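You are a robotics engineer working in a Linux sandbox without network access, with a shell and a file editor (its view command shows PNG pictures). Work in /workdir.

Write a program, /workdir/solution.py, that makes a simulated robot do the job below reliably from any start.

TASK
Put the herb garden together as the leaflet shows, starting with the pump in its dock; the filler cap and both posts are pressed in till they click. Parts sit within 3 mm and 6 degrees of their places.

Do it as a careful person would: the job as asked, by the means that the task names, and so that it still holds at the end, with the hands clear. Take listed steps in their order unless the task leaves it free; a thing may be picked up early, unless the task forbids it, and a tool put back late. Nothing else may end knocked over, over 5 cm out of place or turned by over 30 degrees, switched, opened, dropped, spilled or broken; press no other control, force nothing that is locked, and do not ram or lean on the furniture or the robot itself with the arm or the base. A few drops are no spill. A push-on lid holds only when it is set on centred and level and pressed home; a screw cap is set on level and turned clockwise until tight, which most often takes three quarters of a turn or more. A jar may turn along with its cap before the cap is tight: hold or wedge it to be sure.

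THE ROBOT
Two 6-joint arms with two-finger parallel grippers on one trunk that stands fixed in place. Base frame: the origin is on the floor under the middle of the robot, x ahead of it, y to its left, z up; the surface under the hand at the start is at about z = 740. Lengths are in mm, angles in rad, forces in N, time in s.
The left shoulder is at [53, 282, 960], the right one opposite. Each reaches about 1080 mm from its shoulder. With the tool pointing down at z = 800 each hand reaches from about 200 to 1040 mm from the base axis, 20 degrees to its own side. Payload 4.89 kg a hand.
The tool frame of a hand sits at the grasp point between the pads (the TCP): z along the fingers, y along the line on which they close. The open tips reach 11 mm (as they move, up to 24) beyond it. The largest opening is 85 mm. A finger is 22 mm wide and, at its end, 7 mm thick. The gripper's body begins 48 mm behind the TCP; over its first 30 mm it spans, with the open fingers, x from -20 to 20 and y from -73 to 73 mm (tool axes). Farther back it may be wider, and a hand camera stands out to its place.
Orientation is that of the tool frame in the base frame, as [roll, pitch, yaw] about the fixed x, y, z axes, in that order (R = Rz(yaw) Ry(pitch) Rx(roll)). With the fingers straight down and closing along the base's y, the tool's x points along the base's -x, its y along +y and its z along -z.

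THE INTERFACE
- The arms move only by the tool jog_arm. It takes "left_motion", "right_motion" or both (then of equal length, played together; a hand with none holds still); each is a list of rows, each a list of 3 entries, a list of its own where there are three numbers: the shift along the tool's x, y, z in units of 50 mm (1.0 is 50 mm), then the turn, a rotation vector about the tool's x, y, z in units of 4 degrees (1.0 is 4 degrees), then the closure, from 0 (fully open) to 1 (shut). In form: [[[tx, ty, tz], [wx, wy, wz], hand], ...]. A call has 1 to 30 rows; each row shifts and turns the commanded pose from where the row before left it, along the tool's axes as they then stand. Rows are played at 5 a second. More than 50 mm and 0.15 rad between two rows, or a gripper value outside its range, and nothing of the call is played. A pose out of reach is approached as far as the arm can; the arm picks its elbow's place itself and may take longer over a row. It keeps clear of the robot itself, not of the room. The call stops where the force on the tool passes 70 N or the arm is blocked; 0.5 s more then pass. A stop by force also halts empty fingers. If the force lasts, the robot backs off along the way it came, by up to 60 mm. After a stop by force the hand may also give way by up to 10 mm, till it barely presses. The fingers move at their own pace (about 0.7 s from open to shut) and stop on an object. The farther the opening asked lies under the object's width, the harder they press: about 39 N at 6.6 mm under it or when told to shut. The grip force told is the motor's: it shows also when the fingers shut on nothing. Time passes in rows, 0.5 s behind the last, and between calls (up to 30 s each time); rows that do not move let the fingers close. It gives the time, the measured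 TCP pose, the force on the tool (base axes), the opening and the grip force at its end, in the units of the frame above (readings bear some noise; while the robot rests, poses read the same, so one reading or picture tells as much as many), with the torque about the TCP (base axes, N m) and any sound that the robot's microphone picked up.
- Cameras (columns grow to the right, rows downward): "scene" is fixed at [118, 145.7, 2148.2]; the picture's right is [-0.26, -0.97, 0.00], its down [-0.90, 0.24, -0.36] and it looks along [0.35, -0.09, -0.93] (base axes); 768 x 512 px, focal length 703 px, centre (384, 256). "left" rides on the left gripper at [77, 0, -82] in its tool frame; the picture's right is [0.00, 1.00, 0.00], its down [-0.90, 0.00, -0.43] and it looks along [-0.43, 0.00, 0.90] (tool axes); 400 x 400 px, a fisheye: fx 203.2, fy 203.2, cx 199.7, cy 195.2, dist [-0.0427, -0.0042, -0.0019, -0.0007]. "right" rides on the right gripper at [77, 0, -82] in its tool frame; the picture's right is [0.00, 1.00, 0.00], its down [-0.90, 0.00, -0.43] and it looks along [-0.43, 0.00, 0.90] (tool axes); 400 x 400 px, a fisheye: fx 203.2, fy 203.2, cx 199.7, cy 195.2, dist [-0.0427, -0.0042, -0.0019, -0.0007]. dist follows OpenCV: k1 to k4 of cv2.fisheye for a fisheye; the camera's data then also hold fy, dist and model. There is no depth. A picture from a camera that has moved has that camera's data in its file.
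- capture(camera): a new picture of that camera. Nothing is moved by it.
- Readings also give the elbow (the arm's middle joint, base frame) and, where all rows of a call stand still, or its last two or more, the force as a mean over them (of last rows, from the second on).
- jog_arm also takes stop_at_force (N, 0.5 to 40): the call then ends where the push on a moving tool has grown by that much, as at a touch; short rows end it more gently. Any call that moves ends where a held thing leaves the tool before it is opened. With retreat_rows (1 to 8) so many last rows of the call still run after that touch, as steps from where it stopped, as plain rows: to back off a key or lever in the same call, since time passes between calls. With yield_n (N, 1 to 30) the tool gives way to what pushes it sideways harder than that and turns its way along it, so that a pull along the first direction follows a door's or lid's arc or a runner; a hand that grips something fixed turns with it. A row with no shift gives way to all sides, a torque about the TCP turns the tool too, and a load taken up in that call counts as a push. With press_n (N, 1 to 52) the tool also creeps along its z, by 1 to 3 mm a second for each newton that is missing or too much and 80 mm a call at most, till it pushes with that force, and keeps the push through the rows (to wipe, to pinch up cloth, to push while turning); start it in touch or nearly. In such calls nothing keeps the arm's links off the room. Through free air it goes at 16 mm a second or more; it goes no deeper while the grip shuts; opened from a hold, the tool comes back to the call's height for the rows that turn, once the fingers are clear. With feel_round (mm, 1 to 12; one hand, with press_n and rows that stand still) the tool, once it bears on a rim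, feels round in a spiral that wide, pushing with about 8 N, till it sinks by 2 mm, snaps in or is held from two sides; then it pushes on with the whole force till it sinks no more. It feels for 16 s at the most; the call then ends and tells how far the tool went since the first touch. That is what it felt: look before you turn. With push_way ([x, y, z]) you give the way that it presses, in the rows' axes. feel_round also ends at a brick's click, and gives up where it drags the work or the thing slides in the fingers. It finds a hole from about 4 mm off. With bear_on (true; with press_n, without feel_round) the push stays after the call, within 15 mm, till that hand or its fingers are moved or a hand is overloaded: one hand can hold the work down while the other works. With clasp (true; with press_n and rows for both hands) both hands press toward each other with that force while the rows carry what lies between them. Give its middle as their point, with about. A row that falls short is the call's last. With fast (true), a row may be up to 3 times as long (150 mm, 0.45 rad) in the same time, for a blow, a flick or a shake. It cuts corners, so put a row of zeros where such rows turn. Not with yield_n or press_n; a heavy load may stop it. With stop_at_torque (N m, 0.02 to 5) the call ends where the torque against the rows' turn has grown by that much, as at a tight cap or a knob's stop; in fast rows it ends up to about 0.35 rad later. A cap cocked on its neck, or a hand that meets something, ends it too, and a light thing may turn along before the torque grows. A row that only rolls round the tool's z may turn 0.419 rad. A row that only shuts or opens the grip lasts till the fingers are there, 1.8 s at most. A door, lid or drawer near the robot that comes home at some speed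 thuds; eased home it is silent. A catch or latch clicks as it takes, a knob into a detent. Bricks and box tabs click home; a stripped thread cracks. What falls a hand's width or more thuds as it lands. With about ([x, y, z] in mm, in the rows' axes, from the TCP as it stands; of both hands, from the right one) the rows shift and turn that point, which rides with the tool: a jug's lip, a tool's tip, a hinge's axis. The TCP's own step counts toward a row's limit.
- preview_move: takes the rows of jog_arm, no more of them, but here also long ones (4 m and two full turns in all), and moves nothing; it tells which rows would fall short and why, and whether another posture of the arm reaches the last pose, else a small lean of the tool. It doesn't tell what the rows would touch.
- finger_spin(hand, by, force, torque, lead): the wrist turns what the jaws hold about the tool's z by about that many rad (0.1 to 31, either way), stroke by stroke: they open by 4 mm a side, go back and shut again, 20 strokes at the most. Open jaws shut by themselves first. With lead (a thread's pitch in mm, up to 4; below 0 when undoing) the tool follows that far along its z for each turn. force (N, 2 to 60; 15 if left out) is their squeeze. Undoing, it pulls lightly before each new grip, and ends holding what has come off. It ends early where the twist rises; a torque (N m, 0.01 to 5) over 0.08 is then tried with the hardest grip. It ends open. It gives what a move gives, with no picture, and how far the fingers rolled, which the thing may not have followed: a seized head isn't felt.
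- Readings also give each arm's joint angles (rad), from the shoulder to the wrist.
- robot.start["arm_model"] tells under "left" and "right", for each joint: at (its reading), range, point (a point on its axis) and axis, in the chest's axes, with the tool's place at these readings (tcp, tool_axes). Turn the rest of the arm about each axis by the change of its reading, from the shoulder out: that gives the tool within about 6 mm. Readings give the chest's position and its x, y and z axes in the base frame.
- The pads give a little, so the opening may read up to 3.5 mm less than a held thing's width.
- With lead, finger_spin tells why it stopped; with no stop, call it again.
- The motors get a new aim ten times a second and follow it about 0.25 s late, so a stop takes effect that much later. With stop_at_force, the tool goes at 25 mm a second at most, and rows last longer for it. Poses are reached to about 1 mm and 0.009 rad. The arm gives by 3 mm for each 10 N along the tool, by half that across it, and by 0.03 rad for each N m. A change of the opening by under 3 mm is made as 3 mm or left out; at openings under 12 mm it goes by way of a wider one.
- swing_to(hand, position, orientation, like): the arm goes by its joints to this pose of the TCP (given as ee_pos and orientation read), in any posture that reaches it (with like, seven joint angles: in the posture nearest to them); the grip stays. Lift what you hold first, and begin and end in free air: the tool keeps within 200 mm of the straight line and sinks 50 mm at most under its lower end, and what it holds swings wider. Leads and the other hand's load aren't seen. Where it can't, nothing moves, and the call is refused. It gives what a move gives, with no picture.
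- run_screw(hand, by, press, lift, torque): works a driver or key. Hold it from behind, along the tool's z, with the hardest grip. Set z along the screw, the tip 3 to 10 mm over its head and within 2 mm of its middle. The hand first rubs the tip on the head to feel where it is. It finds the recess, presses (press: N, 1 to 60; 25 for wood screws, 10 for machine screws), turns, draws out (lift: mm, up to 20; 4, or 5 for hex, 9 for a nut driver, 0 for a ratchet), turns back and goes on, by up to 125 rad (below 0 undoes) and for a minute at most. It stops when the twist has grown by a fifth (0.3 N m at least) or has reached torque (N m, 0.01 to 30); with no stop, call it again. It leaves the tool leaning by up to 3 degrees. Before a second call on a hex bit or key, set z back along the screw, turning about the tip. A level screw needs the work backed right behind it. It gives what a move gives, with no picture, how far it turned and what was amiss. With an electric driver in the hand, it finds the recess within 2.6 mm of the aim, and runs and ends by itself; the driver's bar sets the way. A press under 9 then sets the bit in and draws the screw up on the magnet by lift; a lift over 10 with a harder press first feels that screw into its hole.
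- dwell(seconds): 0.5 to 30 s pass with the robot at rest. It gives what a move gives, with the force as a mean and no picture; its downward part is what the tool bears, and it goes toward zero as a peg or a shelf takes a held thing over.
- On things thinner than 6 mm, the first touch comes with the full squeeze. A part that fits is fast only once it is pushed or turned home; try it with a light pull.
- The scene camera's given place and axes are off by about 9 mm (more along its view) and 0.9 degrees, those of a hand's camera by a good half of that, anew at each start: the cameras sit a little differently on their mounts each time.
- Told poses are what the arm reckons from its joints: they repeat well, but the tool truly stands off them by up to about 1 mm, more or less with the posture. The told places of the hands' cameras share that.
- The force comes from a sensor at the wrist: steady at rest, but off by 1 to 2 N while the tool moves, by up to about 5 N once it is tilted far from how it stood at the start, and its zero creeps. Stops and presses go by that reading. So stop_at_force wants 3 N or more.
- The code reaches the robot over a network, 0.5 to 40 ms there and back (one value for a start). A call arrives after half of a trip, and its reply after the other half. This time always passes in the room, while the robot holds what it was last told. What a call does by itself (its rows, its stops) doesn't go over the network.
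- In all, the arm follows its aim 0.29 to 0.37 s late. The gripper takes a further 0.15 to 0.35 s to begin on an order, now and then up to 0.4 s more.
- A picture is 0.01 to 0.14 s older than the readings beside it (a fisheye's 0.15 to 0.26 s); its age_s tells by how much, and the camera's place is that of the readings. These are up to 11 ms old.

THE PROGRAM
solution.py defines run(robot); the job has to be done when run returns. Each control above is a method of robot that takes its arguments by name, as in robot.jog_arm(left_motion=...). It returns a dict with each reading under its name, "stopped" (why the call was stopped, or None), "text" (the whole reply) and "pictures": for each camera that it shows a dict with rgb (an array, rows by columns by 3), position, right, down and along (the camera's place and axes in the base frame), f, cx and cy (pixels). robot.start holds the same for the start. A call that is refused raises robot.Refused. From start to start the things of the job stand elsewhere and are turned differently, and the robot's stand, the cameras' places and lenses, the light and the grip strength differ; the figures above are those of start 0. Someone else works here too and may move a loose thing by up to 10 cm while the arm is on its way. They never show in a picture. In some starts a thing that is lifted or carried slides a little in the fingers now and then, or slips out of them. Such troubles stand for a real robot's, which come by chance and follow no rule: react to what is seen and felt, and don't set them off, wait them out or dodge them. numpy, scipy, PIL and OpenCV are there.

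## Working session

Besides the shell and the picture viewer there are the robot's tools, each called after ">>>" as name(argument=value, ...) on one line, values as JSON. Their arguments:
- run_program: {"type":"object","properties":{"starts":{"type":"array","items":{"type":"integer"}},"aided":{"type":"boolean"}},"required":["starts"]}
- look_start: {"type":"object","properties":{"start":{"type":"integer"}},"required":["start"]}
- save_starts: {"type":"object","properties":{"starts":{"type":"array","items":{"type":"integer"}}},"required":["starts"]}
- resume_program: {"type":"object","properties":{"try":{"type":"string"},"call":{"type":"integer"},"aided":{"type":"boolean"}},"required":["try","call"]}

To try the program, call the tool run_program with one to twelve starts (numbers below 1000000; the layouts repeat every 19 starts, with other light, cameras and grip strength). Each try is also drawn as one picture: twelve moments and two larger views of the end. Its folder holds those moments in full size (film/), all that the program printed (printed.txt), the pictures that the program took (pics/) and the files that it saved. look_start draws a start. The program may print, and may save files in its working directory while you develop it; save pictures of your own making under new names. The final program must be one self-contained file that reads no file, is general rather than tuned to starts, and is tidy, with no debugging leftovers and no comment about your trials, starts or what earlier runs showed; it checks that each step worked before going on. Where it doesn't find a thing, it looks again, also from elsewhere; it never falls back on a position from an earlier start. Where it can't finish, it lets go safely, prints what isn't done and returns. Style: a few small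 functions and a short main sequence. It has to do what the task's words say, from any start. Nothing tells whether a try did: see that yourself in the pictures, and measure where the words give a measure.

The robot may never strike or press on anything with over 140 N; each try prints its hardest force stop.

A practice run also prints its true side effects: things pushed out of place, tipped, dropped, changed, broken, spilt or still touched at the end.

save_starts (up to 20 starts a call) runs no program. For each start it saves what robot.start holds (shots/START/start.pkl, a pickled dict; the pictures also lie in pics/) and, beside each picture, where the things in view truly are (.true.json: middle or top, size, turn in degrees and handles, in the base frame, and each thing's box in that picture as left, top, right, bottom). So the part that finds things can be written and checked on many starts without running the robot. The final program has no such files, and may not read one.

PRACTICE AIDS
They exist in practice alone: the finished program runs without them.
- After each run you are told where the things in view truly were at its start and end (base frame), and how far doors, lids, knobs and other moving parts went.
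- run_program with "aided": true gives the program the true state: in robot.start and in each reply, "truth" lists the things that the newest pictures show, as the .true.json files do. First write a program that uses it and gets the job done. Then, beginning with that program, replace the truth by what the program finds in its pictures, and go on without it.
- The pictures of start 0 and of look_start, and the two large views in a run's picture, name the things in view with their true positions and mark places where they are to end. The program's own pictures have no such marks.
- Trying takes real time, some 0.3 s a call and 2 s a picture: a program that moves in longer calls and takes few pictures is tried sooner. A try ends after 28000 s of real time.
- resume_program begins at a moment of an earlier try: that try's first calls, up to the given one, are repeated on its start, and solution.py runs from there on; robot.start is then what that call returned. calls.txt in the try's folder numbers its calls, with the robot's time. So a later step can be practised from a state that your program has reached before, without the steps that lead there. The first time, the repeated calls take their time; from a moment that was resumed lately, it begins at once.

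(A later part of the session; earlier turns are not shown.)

View /workdir/tmp/all0.png

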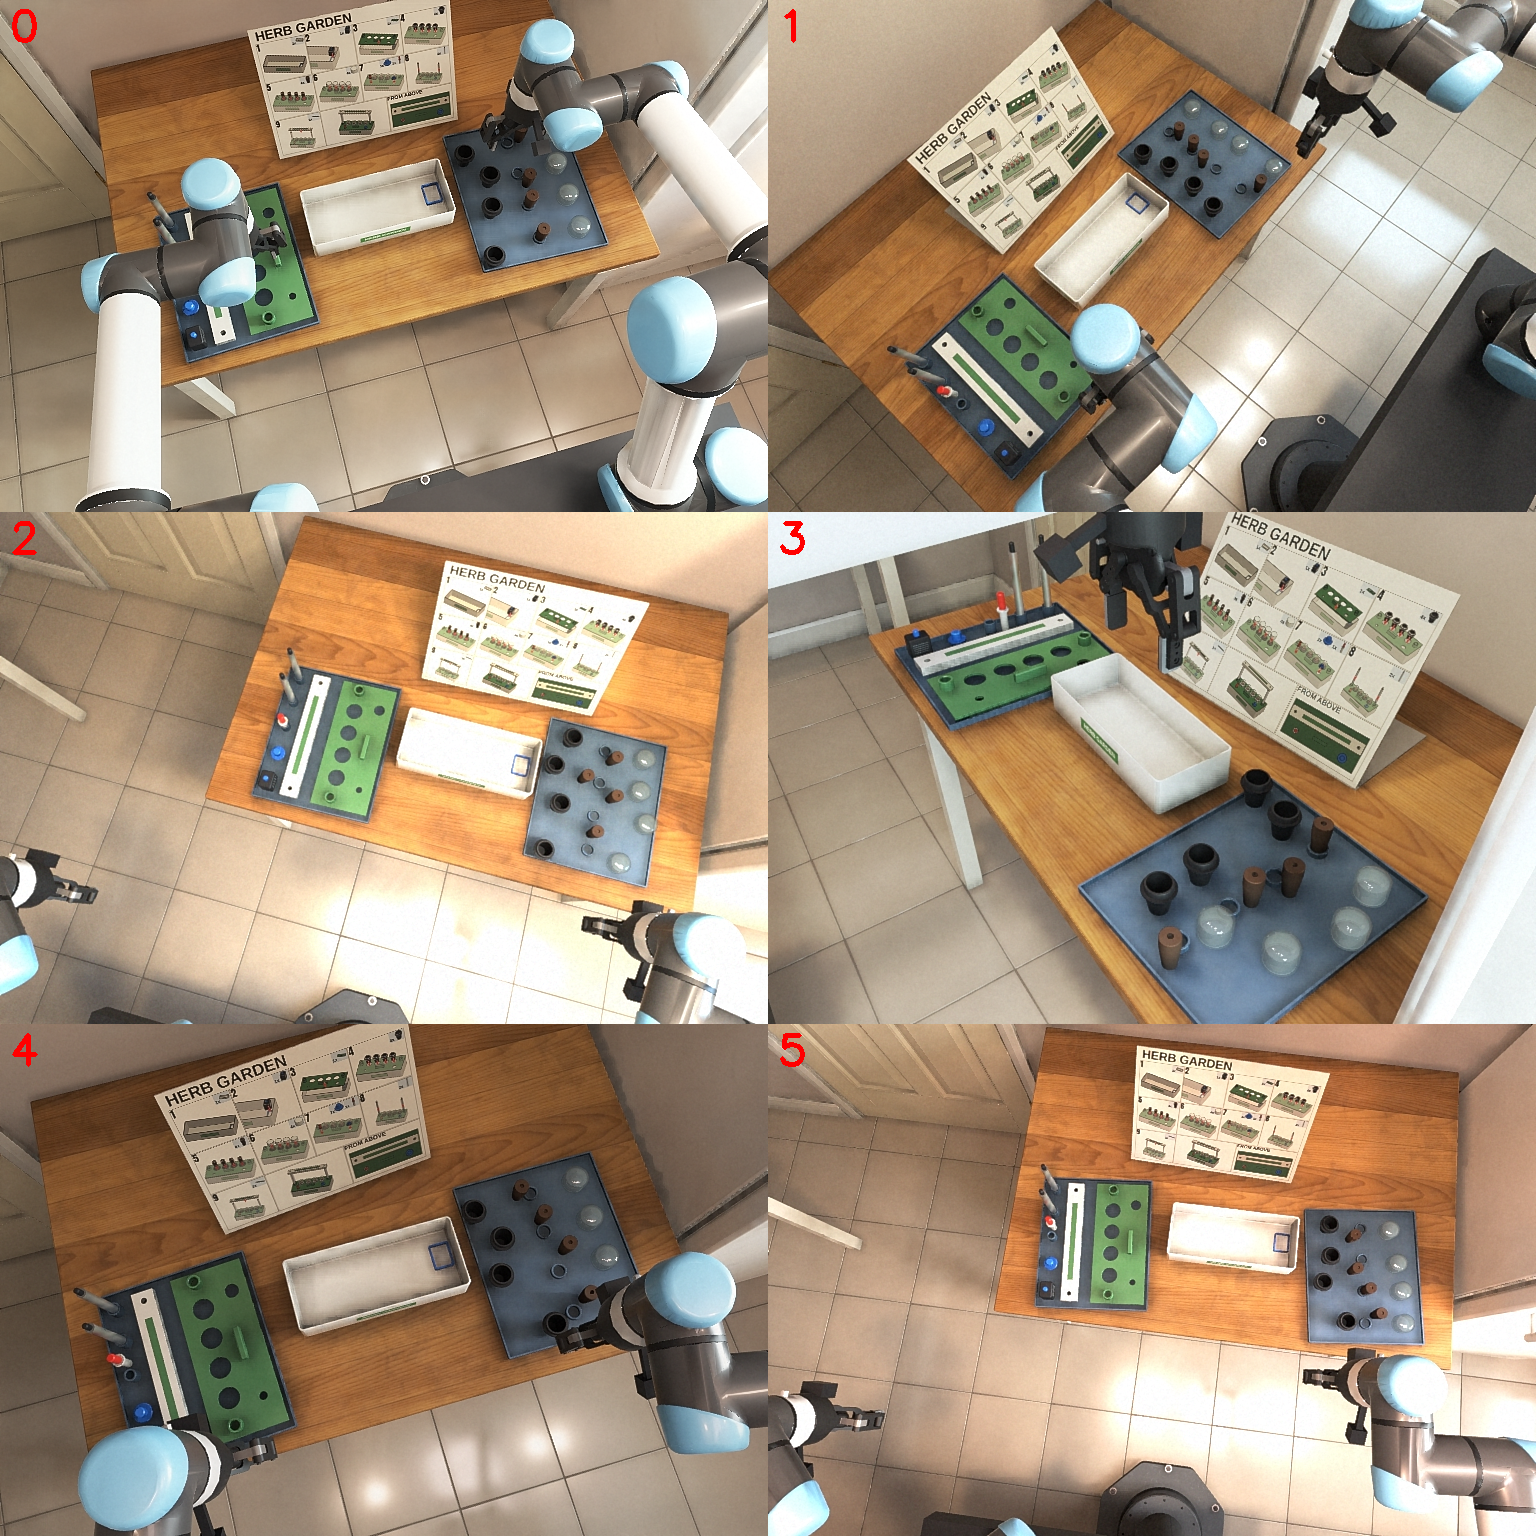

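View /workdir/tmp/all1.png

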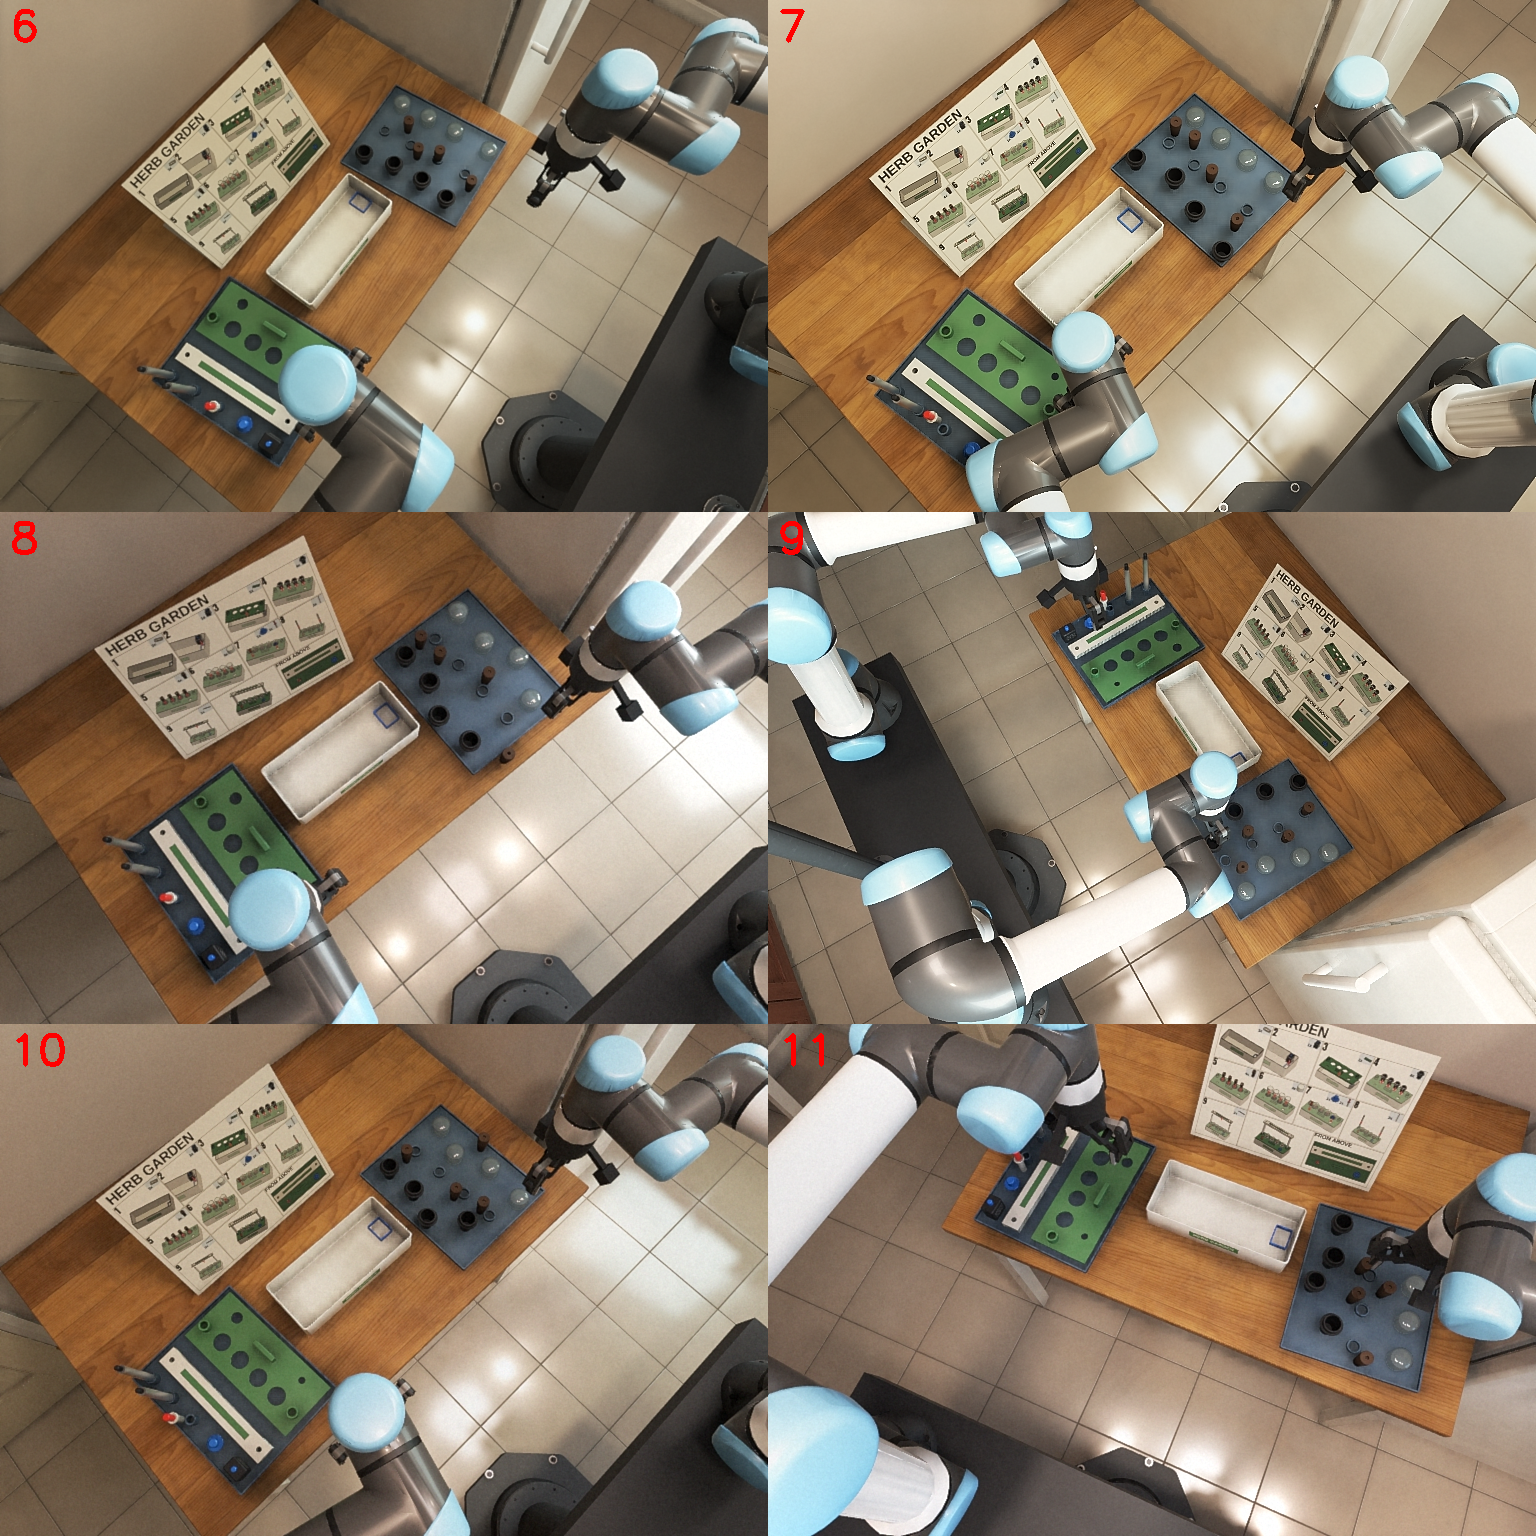

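View /workdir/tmp/all2.png

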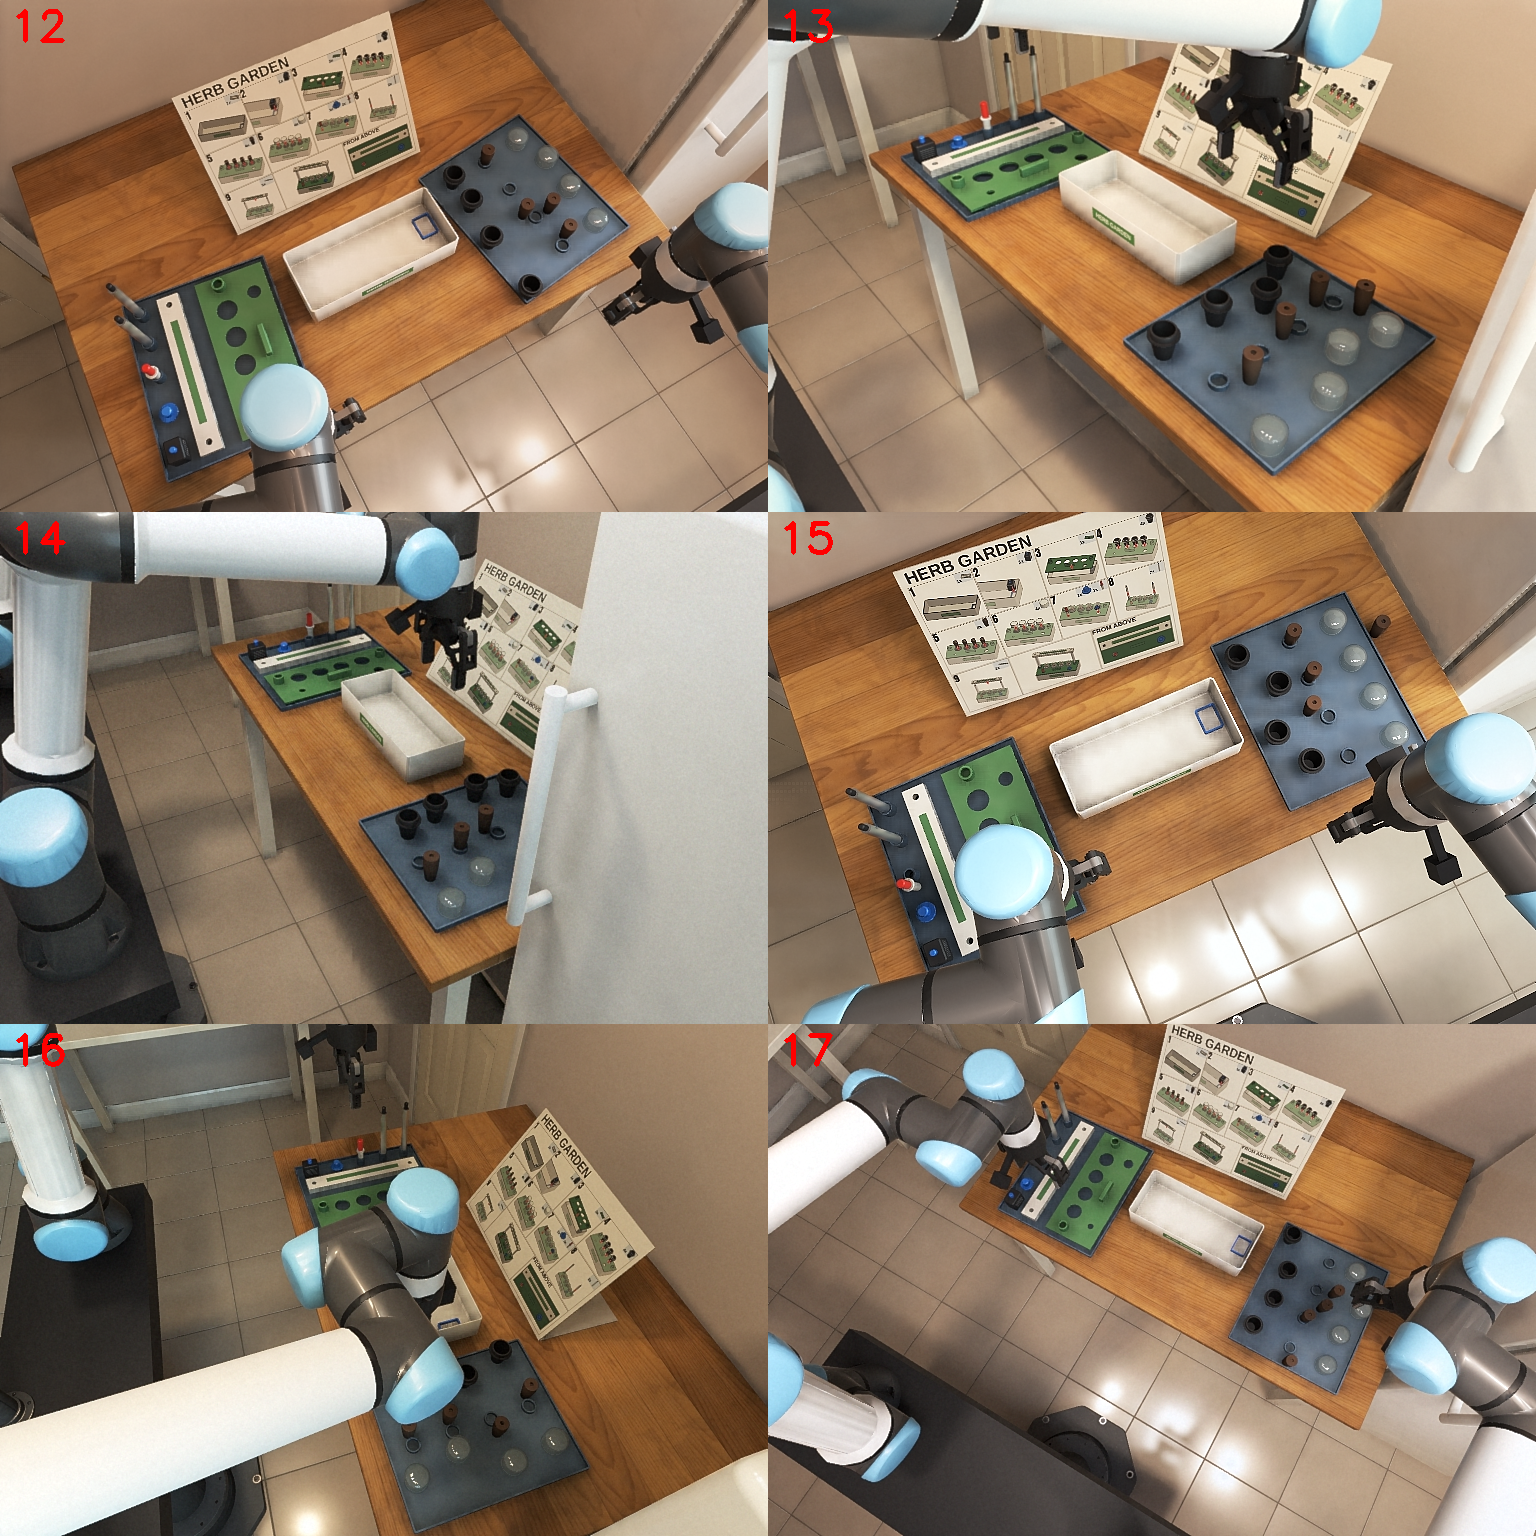

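>>> look_start(start=3)

```text
t: 0.0
left_ee_pos: [542.9, 299.5, 1077.8]
left_orientation: [-3.141, 0.0, 3.141]
left_force: [0.0, 0.0, 0.0]
left_wrist_torque: [0.0, 0.0, 0.0]
left_grip_width: 85.2
left_grasp_force: 0.0
left_joint angles: [-0.028, -0.017, 0.0, 1.754, 1.738, 1.571, -0.03]
left_elbow: [53.1, 412.8, 1385.1]
right_ee_pos: [598.5, -154.0, 1101.2]
right_orientation: [3.141, 0.0, -3.141]
right_force: [0.0, 0.0, 0.0]
right_wrist_torque: [0.0, 0.0, 0.0]
right_grip_width: 85.2
right_grasp_force: 0.0
right_joint angles: [0.234, 0.225, 0.0, 1.426, 1.651, 1.571, 0.234]
right_elbow: [150.0, -391.2, 1374.0]
chest position: [0.0, 0.1, 959.9]
chest axes: [[1.0, 0.0, 0.0], [0.0, 1.0, 0.0], [0.0, 0.0, 1.0]]
pictures: runs/002_start3/pics/000_scene.png, runs/002_start3/pics/000_right.png, runs/002_start3/pics/000_left.png
```

```bash
cd /workdir; python3 -c "
import json,pickle,numpy as np
for s in range(19):
    d=json.load(open(f'shots/{s}/pics/000_scene.true.json'))
    T=d['things']
    dk=[t for t in T if t['name']=='light bar'][0]
    pm=[t for t in T if t['name']=='water pump'][0]
    a=np.radians(dk['yaw']); R=np.array([[np.cos(a),np.sin(a)],[-np.sin(a),np.cos(a)]])
    print(s,dk['centre'][:2],dk['yaw'],len(T))
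    for n in ['grow basket','peat pellet','sprout dome']:
        print('   ',n[-6:],[[int(v) for v in t['centre']] for t in T if t['name']==n])
    P=[(t['name'],np.array(t['centre'][:2]),t['size'][0]/2) for t in T if t['name'] in ['grow basket','peat pellet','sprout dome']]
    g=sorted([(round(np.linalg.norm(a[1]-b[1])-a[2]-b[2]),a[0][-6:],b[0][-6:]) for i,a in enumerate(P) for b in P[:i]])
    print('    gaps',g[:4])
"
```

```text
0 [697.0, 367.0] 3.0 16
    basket [[571, -220, 768], [680, -251, 768], [753, -270, 768], [818, -233, 768]]
    pellet [[597, -336, 771], [677, -339, 771], [727, -351, 771], [841, -372, 771]]
    t dome [[594, -424, 761], [674, -427, 761], [754, -429, 761], [837, -448, 761]]
    gaps [(24, 'pellet', 'pellet'), (33, 'basket', 'basket'), (33, 'basket', 'basket'), (34, 't dome', 't dome')]
1 [812.0, 390.0] -2.0 16
    basket [[707, -240, 768], [777, -254, 768], [857, -258, 768], [927, -244, 768]]
    pellet [[661, -361, 771], [807, -327, 771], [852, -346, 771], [902, -353, 771]]
    t dome [[663, -427, 761], [767, -429, 761], [834, -432, 761], [927, -438, 761]]
    gaps [(21, 't dome', 't dome'), (22, 'pellet', 'pellet'), (23, 'pellet', 'pellet'), (29, 'basket', 'basket')]
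2 [848.0, 317.0] 1.0 16
    basket [[724, -273, 768], [835, -290, 768], [920, -261, 768], [995, -290, 768]]
    pellet [[790, -377, 771], [911, -335, 771], [881, -406, 771], [970, -392, 771]]
    t dome [[740, -445, 761], [843, -491, 761], [914, -466, 761], [994, -466, 761]]
    gaps [(29, 't dome', 't dome'), (32, 't dome', 'pellet'), (34, 't dome', 't dome'), (38, 'basket', 'basket')]
3 [685.0, 471.0] -1.0 16
    basket [[591, -200, 768], [661, -191, 768], [801, -191, 768], [812, -121, 768]]
    pellet [[556, -273, 771], [690, -258, 771], [740, -273, 771], [819, -242, 771]]
    t dome [[625, -269, 761], [665, -339, 761], [756, -360, 761], [825, -330, 761]]
    gaps [(20, 'pellet', 'basket'), (25, 'pellet', 'pellet'), (29, 'basket', 'basket'), (29, 'basket', 'basket')]
4 [738.0, 295.0] 4.0 16
    basket [[624, -392, 768], [735, -329, 768], [800, -353, 768], [864, -319, 768]]
    pellet [[659, -468, 771], [756, -463, 771], [824, -440, 771], [882, -415, 771]]
    t dome [[640, -529, 761], [720, -529, 761], [800, -529, 761], [880, -529, 761]]
    gaps [(27, 'basket', 'basket'), (27, 't dome', 'pellet'), (30, 'basket', 'basket'), (34, 't dome', 't dome')]
5 [844.0, 331.0] 5.0 16
    basket [[725, -356, 768], [814, -293, 768], [881, -307, 768], [960, -299, 768]]
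    pellet [[753, -432, 771], [811, -403, 771], [856, -369, 771], [939, -359, 771]]
    t dome [[741, -500, 761], [820, -491, 761], [888, -477, 761], [971, -453, 761]]
    gaps [(23, 't dome', 't dome'), (26, 'basket', 'basket'), (29, 'pellet', 'basket'), (29, 'pellet', 'pellet')]
6 [858.0, 372.0] 5.0 16
    basket [[738, -264, 768], [813, -270, 768], [893, -263, 768], [972, -245, 768]]
    pellet [[711, -334, 771], [820, -357, 771], [867, -332, 771], [931, -382, 771]]
    t dome [[726, -449, 761], [827, -445, 761], [907, -439, 761], [987, -433, 761]]
    gaps [(25, 'pellet', 't dome'), (26, 'pellet', 'pellet'), (33, 'basket', 'basket'), (34, 't dome', 't dome')]
7 [748.0, 278.0] 9.0 16
    basket [[608, -319, 768], [714, -347, 768], [800, -375, 768], [895, -348, 768]]
    pellet [[632, -390, 771], [750, -440, 771], [835, -476, 771], [889, -471, 771]]
    t dome [[640, -529, 761], [720, -529, 761], [800, -529, 761], [880, -529, 761]]
    gaps [(22, 't dome', 'pellet'), (27, 'pellet', 'pellet'), (27, 't dome', 'pellet'), (33, 't dome', 'pellet')]
8 [810.0, 371.0] 0.0 16
    basket [[697, -234, 768], [780, -220, 768], [850, -253, 768], [930, -253, 768]]
    pellet [[625, -275, 767], [784, -361, 771], [885, -311, 771], [939, -303, 771]]
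    t dome [[688, -402, 761], [778, -448, 761], [853, -414, 761], [944, -417, 761]]
    gaps [(16, 'pellet', 'basket'), (28, 'pellet', 'pellet'), (33, 'pellet', 'basket'), (35, 'basket', 'basket')]
9 [744.0, 327.0] 3.0 16
    basket [[631, -343, 768], [720, -303, 768], [815, -300, 768], [900, -323, 768]]
    pellet [[659, -429, 771], [720, -363, 771], [797, -423, 771], [880, -391, 771]]
    t dome [[640, -479, 761], [717, -451, 761], [800, -479, 761], [866, -506, 761]]
    gaps [(17, 't dome', 'pellet'), (20, 't dome', 'pellet'), (25, 't dome', 't dome'), (26, 'pellet', 'basket')]
10 [806.0, 376.0] 4.0 16
    basket [[727, -289, 768], [794, -229, 768], [866, -257, 768], [946, -255, 768]]
    pellet [[731, -342, 771], [797, -322, 771], [844, -463, 771], [946, -311, 771]]
    t dome [[688, -422, 761], [789, -434, 761], [874, -401, 761], [949, -431, 761]]
    gaps [(19, 'pellet', 'basket'), (22, 'pellet', 'basket'), (26, 'pellet', 't dome'), (32, 't dome', 'pellet')]
11 [702.0, 447.0] -3.0 16
    basket [[605, -241, 768], [678, -184, 768], [743, -203, 768], [823, -198, 768]]
    pellet [[563, -319, 771], [750, -267, 771], [718, -322, 771], [682, -269, 771]]
    t dome [[596, -390, 761], [676, -385, 761], [756, -379, 761], [836, -373, 761]]
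    gaps [(26, 'basket', 'basket'), (30, 'basket', 'pellet'), (32, 't dome', 'pellet'), (34, 't dome', 't dome')]
12 [804.0, 282.0] -6.0 16
    basket [[644, -344, 768], [766, -335, 768], [854, -344, 768], [917, -341, 768]]
    pellet [[709, -477, 771], [772, -482, 771], [786, -429, 771], [929, -428, 771]]
    t dome [[704, -549, 761], [794, -547, 761], [874, -546, 761], [941, -516, 761]]
    gaps [(21, 'basket', 'basket'), (27, 't dome', 't dome'), (28, 'pellet', 'pellet'), (32, 't dome', 'pellet')]
13 [701.0, 342.0] -2.0 16
    basket [[570, -307, 768], [670, -308, 768], [743, -337, 768], [816, -297, 768]]
    pellet [[622, -418, 771], [719, -392, 771], [843, -435, 771], [809, -380, 771]]
    t dome [[566, -498, 761], [675, -503, 761], [753, -467, 761], [826, -488, 761]]
    gaps [(19, 't dome', 'pellet'), (26, 'basket', 'pellet'), (30, 't dome', 't dome'), (37, 'basket', 'basket')]
14 [714.0, 282.0] 2.0 16
    basket [[612, -395, 768], [676, -379, 768], [773, -364, 768], [836, -380, 768]]
    pellet [[595, -504, 771], [676, -467, 771], [738, -449, 771], [839, -494, 771]]
    t dome [[592, -575, 761], [673, -539, 761], [756, -556, 761], [845, -575, 761]]
    gaps [(23, 'basket', 'basket'), (24, 'basket', 'basket'), (35, 't dome', 'pellet'), (36, 't dome', 'pellet')]
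15 [748.0, 389.0] 1.0 16
    basket [[658, -265, 768], [729, -234, 768], [809, -276, 768], [887, -231, 768]]
    pellet [[836, -497, 767], [748, -312, 771], [805, -341, 771], [885, -342, 771]]
    t dome [[644, -428, 761], [724, -429, 761], [804, -429, 761], [884, -430, 761]]
    gaps [(31, 'pellet', 'basket'), (34, 't dome', 't dome'), (34, 't dome', 't dome'), (34, 't dome', 't dome')]
16 [710.0, 475.0] 1.0 16
    basket [[613, -157, 768], [676, -161, 768], [737, -161, 768], [824, -131, 768]]
    pellet [[595, -227, 771], [676, -225, 771], [756, -275, 771], [842, -223, 771]]
    t dome [[583, -310, 761], [671, -285, 761], [760, -336, 761], [848, -325, 761]]
    gaps [(19, 'basket', 'basket'), (21, 'basket', 'basket'), (24, 't dome', 'pellet'), (25, 't dome', 'pellet')]
17 [759.0, 373.0] 2.0 16
    basket [[635, -253, 768], [716, -268, 768], [796, -267, 768], [885, -238, 768]]
    pellet [[601, -364, 771], [718, -356, 771], [759, -381, 771], [805, -392, 771]]
    t dome [[639, -445, 761], [719, -444, 761], [802, -466, 761], [883, -417, 761]]
    gaps [(20, 'pellet', 'pellet'), (21, 'pellet', 'pellet'), (34, 't dome', 't dome'), (38, 'basket', 'basket')]
18 [750.0, 456.0] -1.0 16
    basket [[611, -300, 768], [713, -223, 768], [786, -186, 768], [876, -171, 768]]
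    pellet [[578, -229, 767], [831, -278, 771], [859, -233, 771], [880, -291, 771]]
    t dome [[640, -379, 761], [764, -322, 761], [798, -389, 761], [880, -379, 761]]
    gaps [(24, 'pellet', 'pellet'), (26, 'pellet', 'pellet'), (29, 't dome', 't dome'), (30, 'basket', 'pellet')]
```

View /workdir/runs/002_start3/pics/000_scene.png

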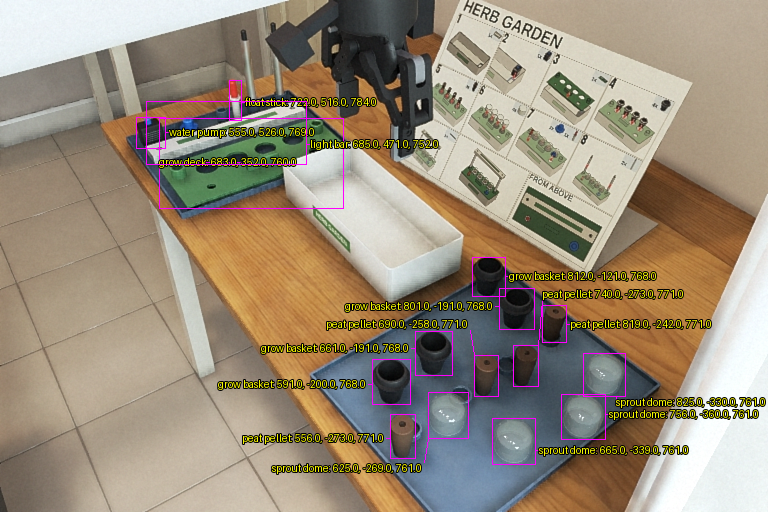

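```bash
mkdir -p /workdir/dev; cd /workdir; cat > dev/base0.py <<'EOF'
import numpy as np, pickle, time, os
from scipy.spatial.transform import Rotation as Rot

def down(yaw=0.0, pitch=0.0, roll=0.0):
    """yaw deg about base z; pitch>0 tips the fingers toward tool -x (forward)"""
    return (Rot.from_euler('z', yaw, degrees=True)*Rot.from_euler('y', -pitch, degrees=True)*Rot.from_euler('x', roll, degrees=True)).as_matrix() @ np.diag([-1.,1,-1])

class Arm:
    def __init__(s, robot, side):
        s.robot=robot; s.side=side; s.grip=0.0; s.take(robot.start); s.log=[]
        s.grip=max(0,1-s.width/85)
    def take(s, r):
        s.r=r
        s.p=np.array(r[s.side+'_ee_pos'],float); s.R=Rot.from_euler('xyz', r[s.side+'_orientation']).as_matrix()
        s.width=r[s.side+'_grip_width']; s.F=np.array(r[s.side+'_force'])
    def rows(s, p, R, step=40, turn=0.12):
        rv=Rot.from_matrix(s.R.T@R).as_rotvec()
        n=int(max(1,np.ceil(np.linalg.norm(p-s.p)/step),np.ceil(np.linalg.norm(rv)/turn)))
        out=[]
        for i in range(n):
            Ri=s.R@Rot.from_rotvec(rv*i/n).as_matrix()
            out.append([list(Ri.T@(p-s.p)/n/50), list(np.degrees(rv/n)/4), s.grip])
        return out
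    def jog(s, rows, **k):
        for i in range(0,len(rows),30):
            r=s.robot.jog_arm(**{s.side+'_motion':rows[i:i+30]},**k); s.take(r)
            if r['stopped']: print('stopped',r['stopped']); break
        return r
    def move(s,p,R=None,step=40,**k):
        R=s.R if R is None else R
        p=np.array(p,float)
        r=s.jog(s.rows(p,R,step),**k)
        print(s.side,'move',np.round(p,1),'err',np.round(s.p-p,1),np.round(np.degrees(Rot.from_matrix(s.R@R.T).as_rotvec()),2),'F',s.F,'w',s.width,'t',r['t'],list(r['pictures']))
        return r
    def setgrip(s,w):
        s.grip=float(np.clip(1-w/85,0,1))
        r=s.jog([[[0,0,0],[0,0,0],s.grip]])
        print(s.side,'grip',w,'->',s.width,r[s.side+'_grasp_force'],s.p,s.F)
        return r
    def snap(s,name=''):
        r=s.robot.capture(camera=s.side); s.take(r)
        pic=r['pictures'][s.side]
        s.log.append(dict(name=name,pic=pic,p=s.p,R=s.R,truth=r.get('truth')))
        return pic
EOF
cat > dev/e1.py <<'EOF'
def run(robot):
    L=Arm(robot,'left'); Rr=Arm(robot,'right')
    print(os.getcwd(), os.listdir('.'))
    print(robot.start.get('truth'))
    r=L.move([640,250,1000],down(0)); print(r['text']); print(r.keys())
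    r=robot.capture(camera='left'); print(r['text'])
    L.move([700,250,880],down(0)); L.snap('deck')
    L.move([600,400,880],down(0)); L.snap('pump')
    L.move([600,400,1000],down(0))
    L.move([600,60,1000],down(0))
    L.move([700,0,900],down(0)); L.snap('tank')
    L.move([700,-90,880],down(0)); L.snap('dock')
    for y in (120,0,-120):
        L.move([800,y,900],down(0,25)); L.snap('leaf')
        L.move([860,y,990],down(0,25)); L.snap('leaf')
    L.move([600,250,1000],down(0))
    Rr.move([620,-330,860],down(0)); Rr.snap('parts')
    Rr.move([760,-330,860],down(0)); Rr.snap('parts')
    pickle.dump(L.log+Rr.log,open('log.pkl','wb'))
EOF
cat dev/base0.py dev/e1.py > solution.py
```

```text
(no output)
```

>>> run_program(starts=[0], aided=true)

```text
start 0: the program crashed; ended at 3 s after 4 calls; force stops 0; side effects: none; picture: runs/003_start0/film.png
truly, at the start (base frame, mm): water pump middle [565.0, 415.0, 769.0], turned 3.0 degrees; grow deck middle [702.0, 249.0, 760.0], turned 3.0 degrees; grow basket middle [571.0, -220.0, 768.0], turned 114.0 degrees; peat pellet middle [597.0, -336.0, 771.0], turned -92.0 degrees; sprout dome middle [594.0, -424.0, 761.0], turned -92.0 degrees; grow basket middle [680.0, -251.0, 768.0], turned -92.0 degrees; peat pellet middle [677.0, -339.0, 771.0], turned -92.0 degrees; sprout dome middle [674.0, -427.0, 761.0], turned -92.0 degrees; grow basket middle [753.0, -270.0, 768.0], turned 92.0 degrees; peat pellet middle [727.0, -351.0, 771.0], turned 152.0 degrees; sprout dome middle [754.0, -429.0, 761.0], turned -92.0 degrees; grow basket middle [818.0, -233.0, 768.0], turned -51.0 degrees; peat pellet middle [841.0, -372.0, 771.0], turned -104.0 degrees; sprout dome middle [837.0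, -448.0, 761.0], turned -111.0 degrees; float stick middle [704.0, 421.0, 784.0], turned -87.0 degrees; light bar middle [697.0, 367.0, 752.0], turned 3.0 degrees
truly, at the end (base frame, mm): water pump middle [565.0, 415.0, 769.0], turned 3.0 degrees; grow deck middle [702.0, 249.0, 760.0], turned 3.0 degrees; grow basket middle [571.0, -220.0, 768.0], turned 114.0 degrees; peat pellet middle [597.0, -336.0, 771.0], turned -92.0 degrees; sprout dome middle [594.0, -424.0, 761.0], turned -92.0 degrees; grow basket middle [680.0, -251.0, 768.0], turned -92.0 degrees; peat pellet middle [677.0, -339.0, 771.0], turned -92.0 degrees; sprout dome middle [674.0, -427.0, 761.0], turned -92.0 degrees; grow basket middle [753.0, -270.0, 768.0], turned 92.0 degrees; peat pellet middle [727.0, -351.0, 771.0], turned 152.0 degrees; sprout dome middle [754.0, -429.0, 761.0], turned -92.0 degrees; grow basket middle [818.0, -233.0, 768.0], turned -51.0 degrees; peat pellet middle [841.0, -372.0, 771.0], turned -104.0 degrees; sprout dome middle [837.0, -448.0, 761.0], turned -111.0 degrees; float stick middle [704.0, 421.0, 784.0], turned -87.0 degrees; light bar middle [697.0, 367.0, 752.0], turned 3.0 degrees
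: [46.0, 46.0, 35.0], 'yaw': -111.0, 'tilt': 0, 'foot_top_z': [744.0, 779.0]}, {'name': 'float stick', 'centre': [704.0, 421.0, 784.0], 'size': [22.0, 22.0, 81.0], 'yaw': -87.0, 'tilt': 0, 'foot_top_z': [744.0, 825.0]}, {'name': 'light bar', 'centre': [697.0, 367.0, 752.0], 'size': [304.0, 40.0, 16.0], 'yaw': 3.0, 'tilt': 0, 'foot_top_z': [744.0, 760.0]}]
left move [ 640.  250. 1000.] err [ 0.   0.3 -0.3] [-0.03  0.   -0.03] F [-0.2  0.3 -0.2] w 85.1 t 1.7 []
t: 1.7
left_ee_pos: [640.0, 250.3, 999.7]
left_orientation: [-3.141, 0.0, 3.141]
left_force: [-0.2, 0.3, -0.2]
left_wrist_torque: [-0.02, -0.02, 0.01]
left_grip_width: 85.1
left_grasp_force: 0.0
left_joint angles: [0.061, 0.281, 0.0, 1.618, 1.901, 1.571, 0.063]
left_elbow: [178.1, 406.1, 1367.9]
right_ee_pos: [715.6, -277.9, 994.0]
right_orientation: [-3.141, 0.0, 3.141]
right_force: [-0.2, 0.1, -0.1]
right_wrist_torque: [-0.01, -0.04, 0.0]
right_grip_width: 85.1
right_grasp_force: 0.2
right_joint angles: [0.012, 0.44, 0.0, 1.412, 1.852, 1.571, 0.012]
right_elbow: [241.0, -411.1, 1345.0]
left joints allow a turn about the tool's z of: [2.967, -2.967]
chest position: [-0.1, 0.1, 959.9]
chest axes: [[1.0, 0.0, 0.0], [0.0, 1.0, 0.0], [0.0, 0.0, 1.0]]
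dict_keys(['stopped', 'text', 't', 'left_ee_pos', 'left_orientation', 'left_force', 'left_wrist_torque', 'left_grip_width', 'left_grasp_force', 'left_joint angles', 'left_elbow', 'right_ee_pos', 'right_orientation', 'right_force', 'right_wrist_torque', 'right_grip_width', 'right_grasp_force', 'right_joint angles', 'right_elbow', "left joints allow a turn about the tool's z of", 'chest position', 'chest axes', 'truth', 'pictures'])
taken
left move [700. 250. 880.] err [-0.1  0.4 -0.1] [ 0.09  0.11 -0.03] F [-0.1 -0.1  0.3] w 85.1 t 3.1 []
Traceback (most recent call last):
  File "solution.py", line 51, in run
    L.move([700,250,880],down(0)); L.snap('deck')
                                   ~~~~~~^^^^^^^^
  File "solution.py", line 41, in snap
    r=s.robot.capture(camera=s.side); s.take(r)
                                      ~~~~~~^^^
  File "solution.py", line 14, in take
    s.p=np.array(r[s.side+'_ee_pos'],float); s.R=Rot.from_euler('xyz', r[s.side+'_orientation']).as_matrix()
                 ~^^^^^^^^^^^^^^^^^^
KeyError: 'left_ee_pos'
```

```bash
cd /workdir; sed -i 's/r=s.robot.capture(camera=s.side); s.take(r)/r=s.robot.capture(camera=s.side)/' dev/base0.py; sed -i "/print(robot.start.get/d; s/print(r\['text'\]); print(r.keys())//; s/r=robot.capture(camera='left'); print(r\['text'\])/r=robot.capture(camera='left'); print(r.keys())/" dev/e1.py; cat dev/base0.py dev/e1.py > solution.py; ls -R runs/003_start0; head -3 runs/003_start0/printed.txt | cut -c1-300; cat runs/003_start0/calls.txt | cut -c1-200
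```

```text
runs/003_start0:
calls.txt
film
film.png
pics
printed.txt
solution.py

runs/003_start0/film:
00_0s.png
01_0s.png
02_0s.png
03_0s.png
04_0s.png
05_0s.png
06_3s.png
07_3s.png
08_3s.png
09_3s.png
10_3s.png
11_3s.png

runs/003_start0/pics:
000_left.json
000_left.png
000_right.json
000_right.png
000_scene.json
000_scene.png
002_left.json
002_left.png
004_left.json
004_left.png
/workdir/runs/003_start0 ['.link', 'solution.py', 'printed.txt', 'pics']
[{'name': 'water pump', 'centre': [565.0, 415.0, 769.0], 'size': [40.0, 30.0, 50.0], 'yaw': 3.0, 'tilt': 0, 'foot_top_z': [744.0, 794.0]}, {'name': 'grow deck', 'centre': [702.0, 249.0, 760.0], 'size': [310.0, 132.0, 32.0], 'yaw': 3.0, 'tilt': 0, 'foot_top_z': [744.0, 776.0]}, {'name': 'grow basket'
left move [ 640.  250. 1000.] err [ 0.   0.3 -0.3] [-0.03  0.   -0.03] F [-0.2  0.3 -0.2] w 85.1 t 1.7 []
1 1.7 s jog_arm
2 1.7 s capture
3 3.1 s jog_arm
4 3.2 s capture
```

>>> run_program(starts=[0], aided=true)

```text
start 0: the program ran to its end; ended at 30 s after 29 calls; force stops 0; side effects: none; picture: runs/004_start0/film.png
truly, at the start (base frame, mm): water pump middle [565.0, 415.0, 769.0], turned 3.0 degrees; grow deck middle [702.0, 249.0, 760.0], turned 3.0 degrees; grow basket middle [571.0, -220.0, 768.0], turned 114.0 degrees; peat pellet middle [597.0, -336.0, 771.0], turned -92.0 degrees; sprout dome middle [594.0, -424.0, 761.0], turned -92.0 degrees; grow basket middle [680.0, -251.0, 768.0], turned -92.0 degrees; peat pellet middle [677.0, -339.0, 771.0], turned -92.0 degrees; sprout dome middle [674.0, -427.0, 761.0], turned -92.0 degrees; grow basket middle [753.0, -270.0, 768.0], turned 92.0 degrees; peat pellet middle [727.0, -351.0, 771.0], turned 152.0 degrees; sprout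 dome middle [754.0, -429.0, 761.0], turned -92.0 degrees; grow basket middle [818.0, -233.0, 768.0], turned -51.0 degrees; peat pellet middle [841.0, -372.0, 771.0], turned -104.0 degrees; sprout dome middle [837.0, -448.0, 761.0], turned -111.0 degrees; float stick middle [704.0, 421.0, 784.0], turned -87.0 degrees; light bar middle [697.0, 367.0, 752.0], turned 3.0 degrees
truly, at the end (base frame, mm): water pump middle [565.0, 415.0, 769.0], turned 3.0 degrees; grow deck middle [702.0, 249.0, 760.0], turned 3.0 degrees; grow basket middle [571.0, -220.0, 768.0], turned 114.0 degrees; peat pellet middle [597.0, -336.0, 771.0], turned -92.0 degrees; sprout dome middle [594.0, -424.0, 761.0], turned -92.0 degrees; grow basket middle [680.0, -251.0, 768.0], turned -92.0 degrees; peat pellet middle [677.0, -339.0, 771.0], turned -92.0 degrees; sprout dome middle [674.0, -427.0, 761.0], turned -92.0 degrees; grow basket middle [753.0, -270.0, 768.0], turned 92.0 degrees; peat pellet middle [727.0, -351.0, 771.0], turned 152.0 degrees; sprout dome middle [754.0, -429.0, 761.0], turned -92.0 degrees; grow basket middle [818.0, -233.0, 768.0], turned -51.0 degrees; peat pellet middle [841.0, -372.0, 771.0], turned -104.0 degrees; sprout dome middle [837.0, -448.0, 761.0], turned -111.0 degrees; light bar middle [697.0, 367.0, 752.0], turned 3.0 degrees; filler cap middle [637.0, 418.0, 756.0], turned -87.0 degrees
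/workdir/runs/004_start0 ['.link', 'solution.py', 'printed.txt', 'pics']
left move [ 640.  250. 1000.] err [ 0.   0.3 -0.3] [-0.03  0.   -0.03] F [-0.2  0.3 -0.2] w 85.1 t 1.7 []
dict_keys(['stopped', 'text', 'taken', 'truth', 'pictures'])
left move [700. 250. 880.] err [-0.1  0.4 -0.1] [ 0.09  0.11 -0.03] F [-0.1 -0.1  0.3] w 85.1 t 3.1 []
left move [600. 400. 880.] err [-0.7 -1.2 -0.2] [-0.09 -0.11 -0.03] F [-0.3 -0.2  0.3] w 85.1 t 4.8 []
left move [ 600.  400. 1000.] err [0.7 0.6 0.3] [-0.03 -0.    0.09] F [-0.2  0.5 -0.4] w 85.1 t 6.3 []
left move [ 600.   60. 1000.] err [ 0.8  0.6 -0.6] [-0.03  0.   -0.03] F [-0.2  0.3 -0.3] w 85.1 t 9.6 []
left move [700.   0. 900.] err [0.1 0.5 0.3] [ 0.09  0.11 -0.03] F [-0.5  0.4  0.1] w 85.1 t 11.0 []
left move [700. -90. 880.] err [ 0.   0.  -0.4] [ 0.21 -0.   -0.02] F [-0.5  0.3  0.2] w 85.1 t 12.3 []
left move [800. 120. 900.] err [-0.9 -0.8 -0.6] [0.08 0.02 0.07] F [ 0.4  0.  -0.2] w 85.1 t 15.0 []
left move [860. 120. 990.] err [0.2 0.3 0.2] [0.03 0.02 0.05] F [-0.2 -0.1  0.1] w 85.1 t 16.4 []
left move [800.   0. 900.] err [0.9 0.6 0.9] [-0.08 -0.21  0.05] F [-0.5 -0.6  0.3] w 85.1 t 18.9 []
left move [860.   0. 990.] err [-0.2  1.1 -0.3] [-0.02  0.02  0.02] F [-0.4 -0.2  0.3] w 85.1 t 20.1 []
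left move [ 800. -120.  900.] err [-0.2 -1.1  0.5] [-0.08 -0.1   0.05] F [-0.1  0.3  0.2] w 85.1 t 21.8 []
left move [ 860. -120.  990.] err [ 0.3  0.3 -0.2] [-0.08  0.13 -0.02] F [ 0.  -0.2  0.2] w 85.1 t 23.4 []
left move [ 600.  250. 1000.] err [ 1.4 -0.2  0.1] [ 0.09 -0.   -0.32] F [ 0.3  0.3 -0.1] w 85.1 t 27.3 []
right move [ 620. -330.  860.] err [0.4 0.4 0.7] [-0.03 -0.11 -0.03] F [-0.3 -0.1  0.4] w 85.1 t 28.9 []
right move [ 760. -330.  860.] err [ 0.   0.5 -0.7] [-0.03  0.23  0.03] F [ 0.1  0.3 -0.3] w 85.1 t 30.4 []
```

```bash
cd /workdir; cat > dev/view.py <<'EOF'
import numpy as np, cv2, pickle, json
def project(pic,P):
    P=np.asarray(P,float); d=P-np.asarray(pic['position'])
    x=d@np.asarray(pic['right']); y=d@np.asarray(pic['down']); z=d@np.asarray(pic['along'])
    if 'dist' not in pic: return np.stack([pic['cx']+pic['f']*x/z,pic['cy']+pic['f']*y/z],-1)
    r=np.hypot(x,y)+1e-9; t=np.arctan2(r,z); k=pic['dist']
    td=t*(1+k[0]*t**2+k[1]*t**4+k[2]*t**6+k[3]*t**8)
    return np.stack([pic['cx']+pic['f']*td*x/r,pic['cy']+pic['fy']*td*y/r],-1)
def plane(pic,o,u,v,nu,nv,s):
    a=(np.arange(nu)-nu/2+.5)*s; b=(np.arange(nv)-nv/2+.5)*s
    P=np.array(o,float)+a[None,:,None]*np.array(u,float)+b[:,None,None]*np.array(v,float)
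    m=project(pic,P).astype(np.float32)
    return cv2.remap(pic['rgb'],m[...,0],m[...,1],cv2.INTER_CUBIC)
def save(name,im): cv2.imwrite(name,np.ascontiguousarray(im[...,::-1]))
def grid(ims,n):
    h=max(i.shape[0] for i in ims); w=max(i.shape[1] for i in ims)
    ims=[np.pad(i,((0,h-i.shape[0]),(0,w-i.shape[1]),(0,0))) for i in ims]
    while len(ims)%n: ims.append(np.zeros_like(ims[0]))
    return np.vstack([np.hstack(ims[i:i+n]) for i in range(0,len(ims),n)])
def up(im,k): return cv2.resize(im,None,fx=k,fy=k,interpolation=cv2.INTER_CUBIC)
EOF
python3 -c "
import sys; sys.path.insert(0,'dev')
from view import *
L=pickle.load(open('runs/004_start0/log.pkl','rb'))
save('tmp/a.png',grid([up(L[i]['pic']['rgb'][::-1,::-1],1.6) for i in (0,1,2,3,10,11)],3))
save('tmp/b.png',grid([up(L[i]['pic']['rgb'][::-1,::-1],1.6) for i in (5,7,9,4,6,8)],3))
seen={}
for l in L:
    for t in l['truth']:
        seen.setdefault(t['name'],t)
for k,t in seen.items(): print(t)
"
```

```text
{'name': 'water pump', 'centre': [565.0, 415.0, 769.0], 'size': [40.0, 30.0, 50.0], 'yaw': 3.0, 'tilt': 0, 'foot_top_z': [744.0, 794.0]}
{'name': 'grow deck', 'centre': [702.0, 249.0, 760.0], 'size': [310.0, 132.0, 32.0], 'yaw': 3.0, 'tilt': 0, 'foot_top_z': [744.0, 776.0]}
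{'name': 'grow basket', 'centre': [571.0, -220.0, 768.0], 'size': [42.0, 42.0, 48.0], 'yaw': 114.0, 'tilt': 0, 'foot_top_z': [744.0, 791.0]}
{'name': 'peat pellet', 'centre': [597.0, -336.0, 771.0], 'size': [27.0, 27.0, 54.0], 'yaw': -92.0, 'tilt': 0, 'foot_top_z': [744.0, 798.0]}
{'name': 'sprout dome', 'centre': [594.0, -424.0, 761.0], 'size': [46.0, 46.0, 35.0], 'yaw': -92.0, 'tilt': 0, 'foot_top_z': [744.0, 779.0]}
{'name': 'float stick', 'centre': [704.0, 421.0, 784.0], 'size': [22.0, 22.0, 81.0], 'yaw': -87.0, 'tilt': 0, 'foot_top_z': [744.0, 825.0]}
{'name': 'light bar', 'centre': [697.0, 367.0, 752.0], 'size': [304.0, 40.0, 16.0], 'yaw': 3.0, 'tilt': 0, 'foot_top_z': [744.0, 760.0]}
{'name': 'filler cap', 'centre': [637.0, 418.0, 756.0], 'size': [34.0, 34.0, 25.0], 'yaw': -87.0, 'tilt': 0, 'foot_top_z': [744.0, 769.0]}
```

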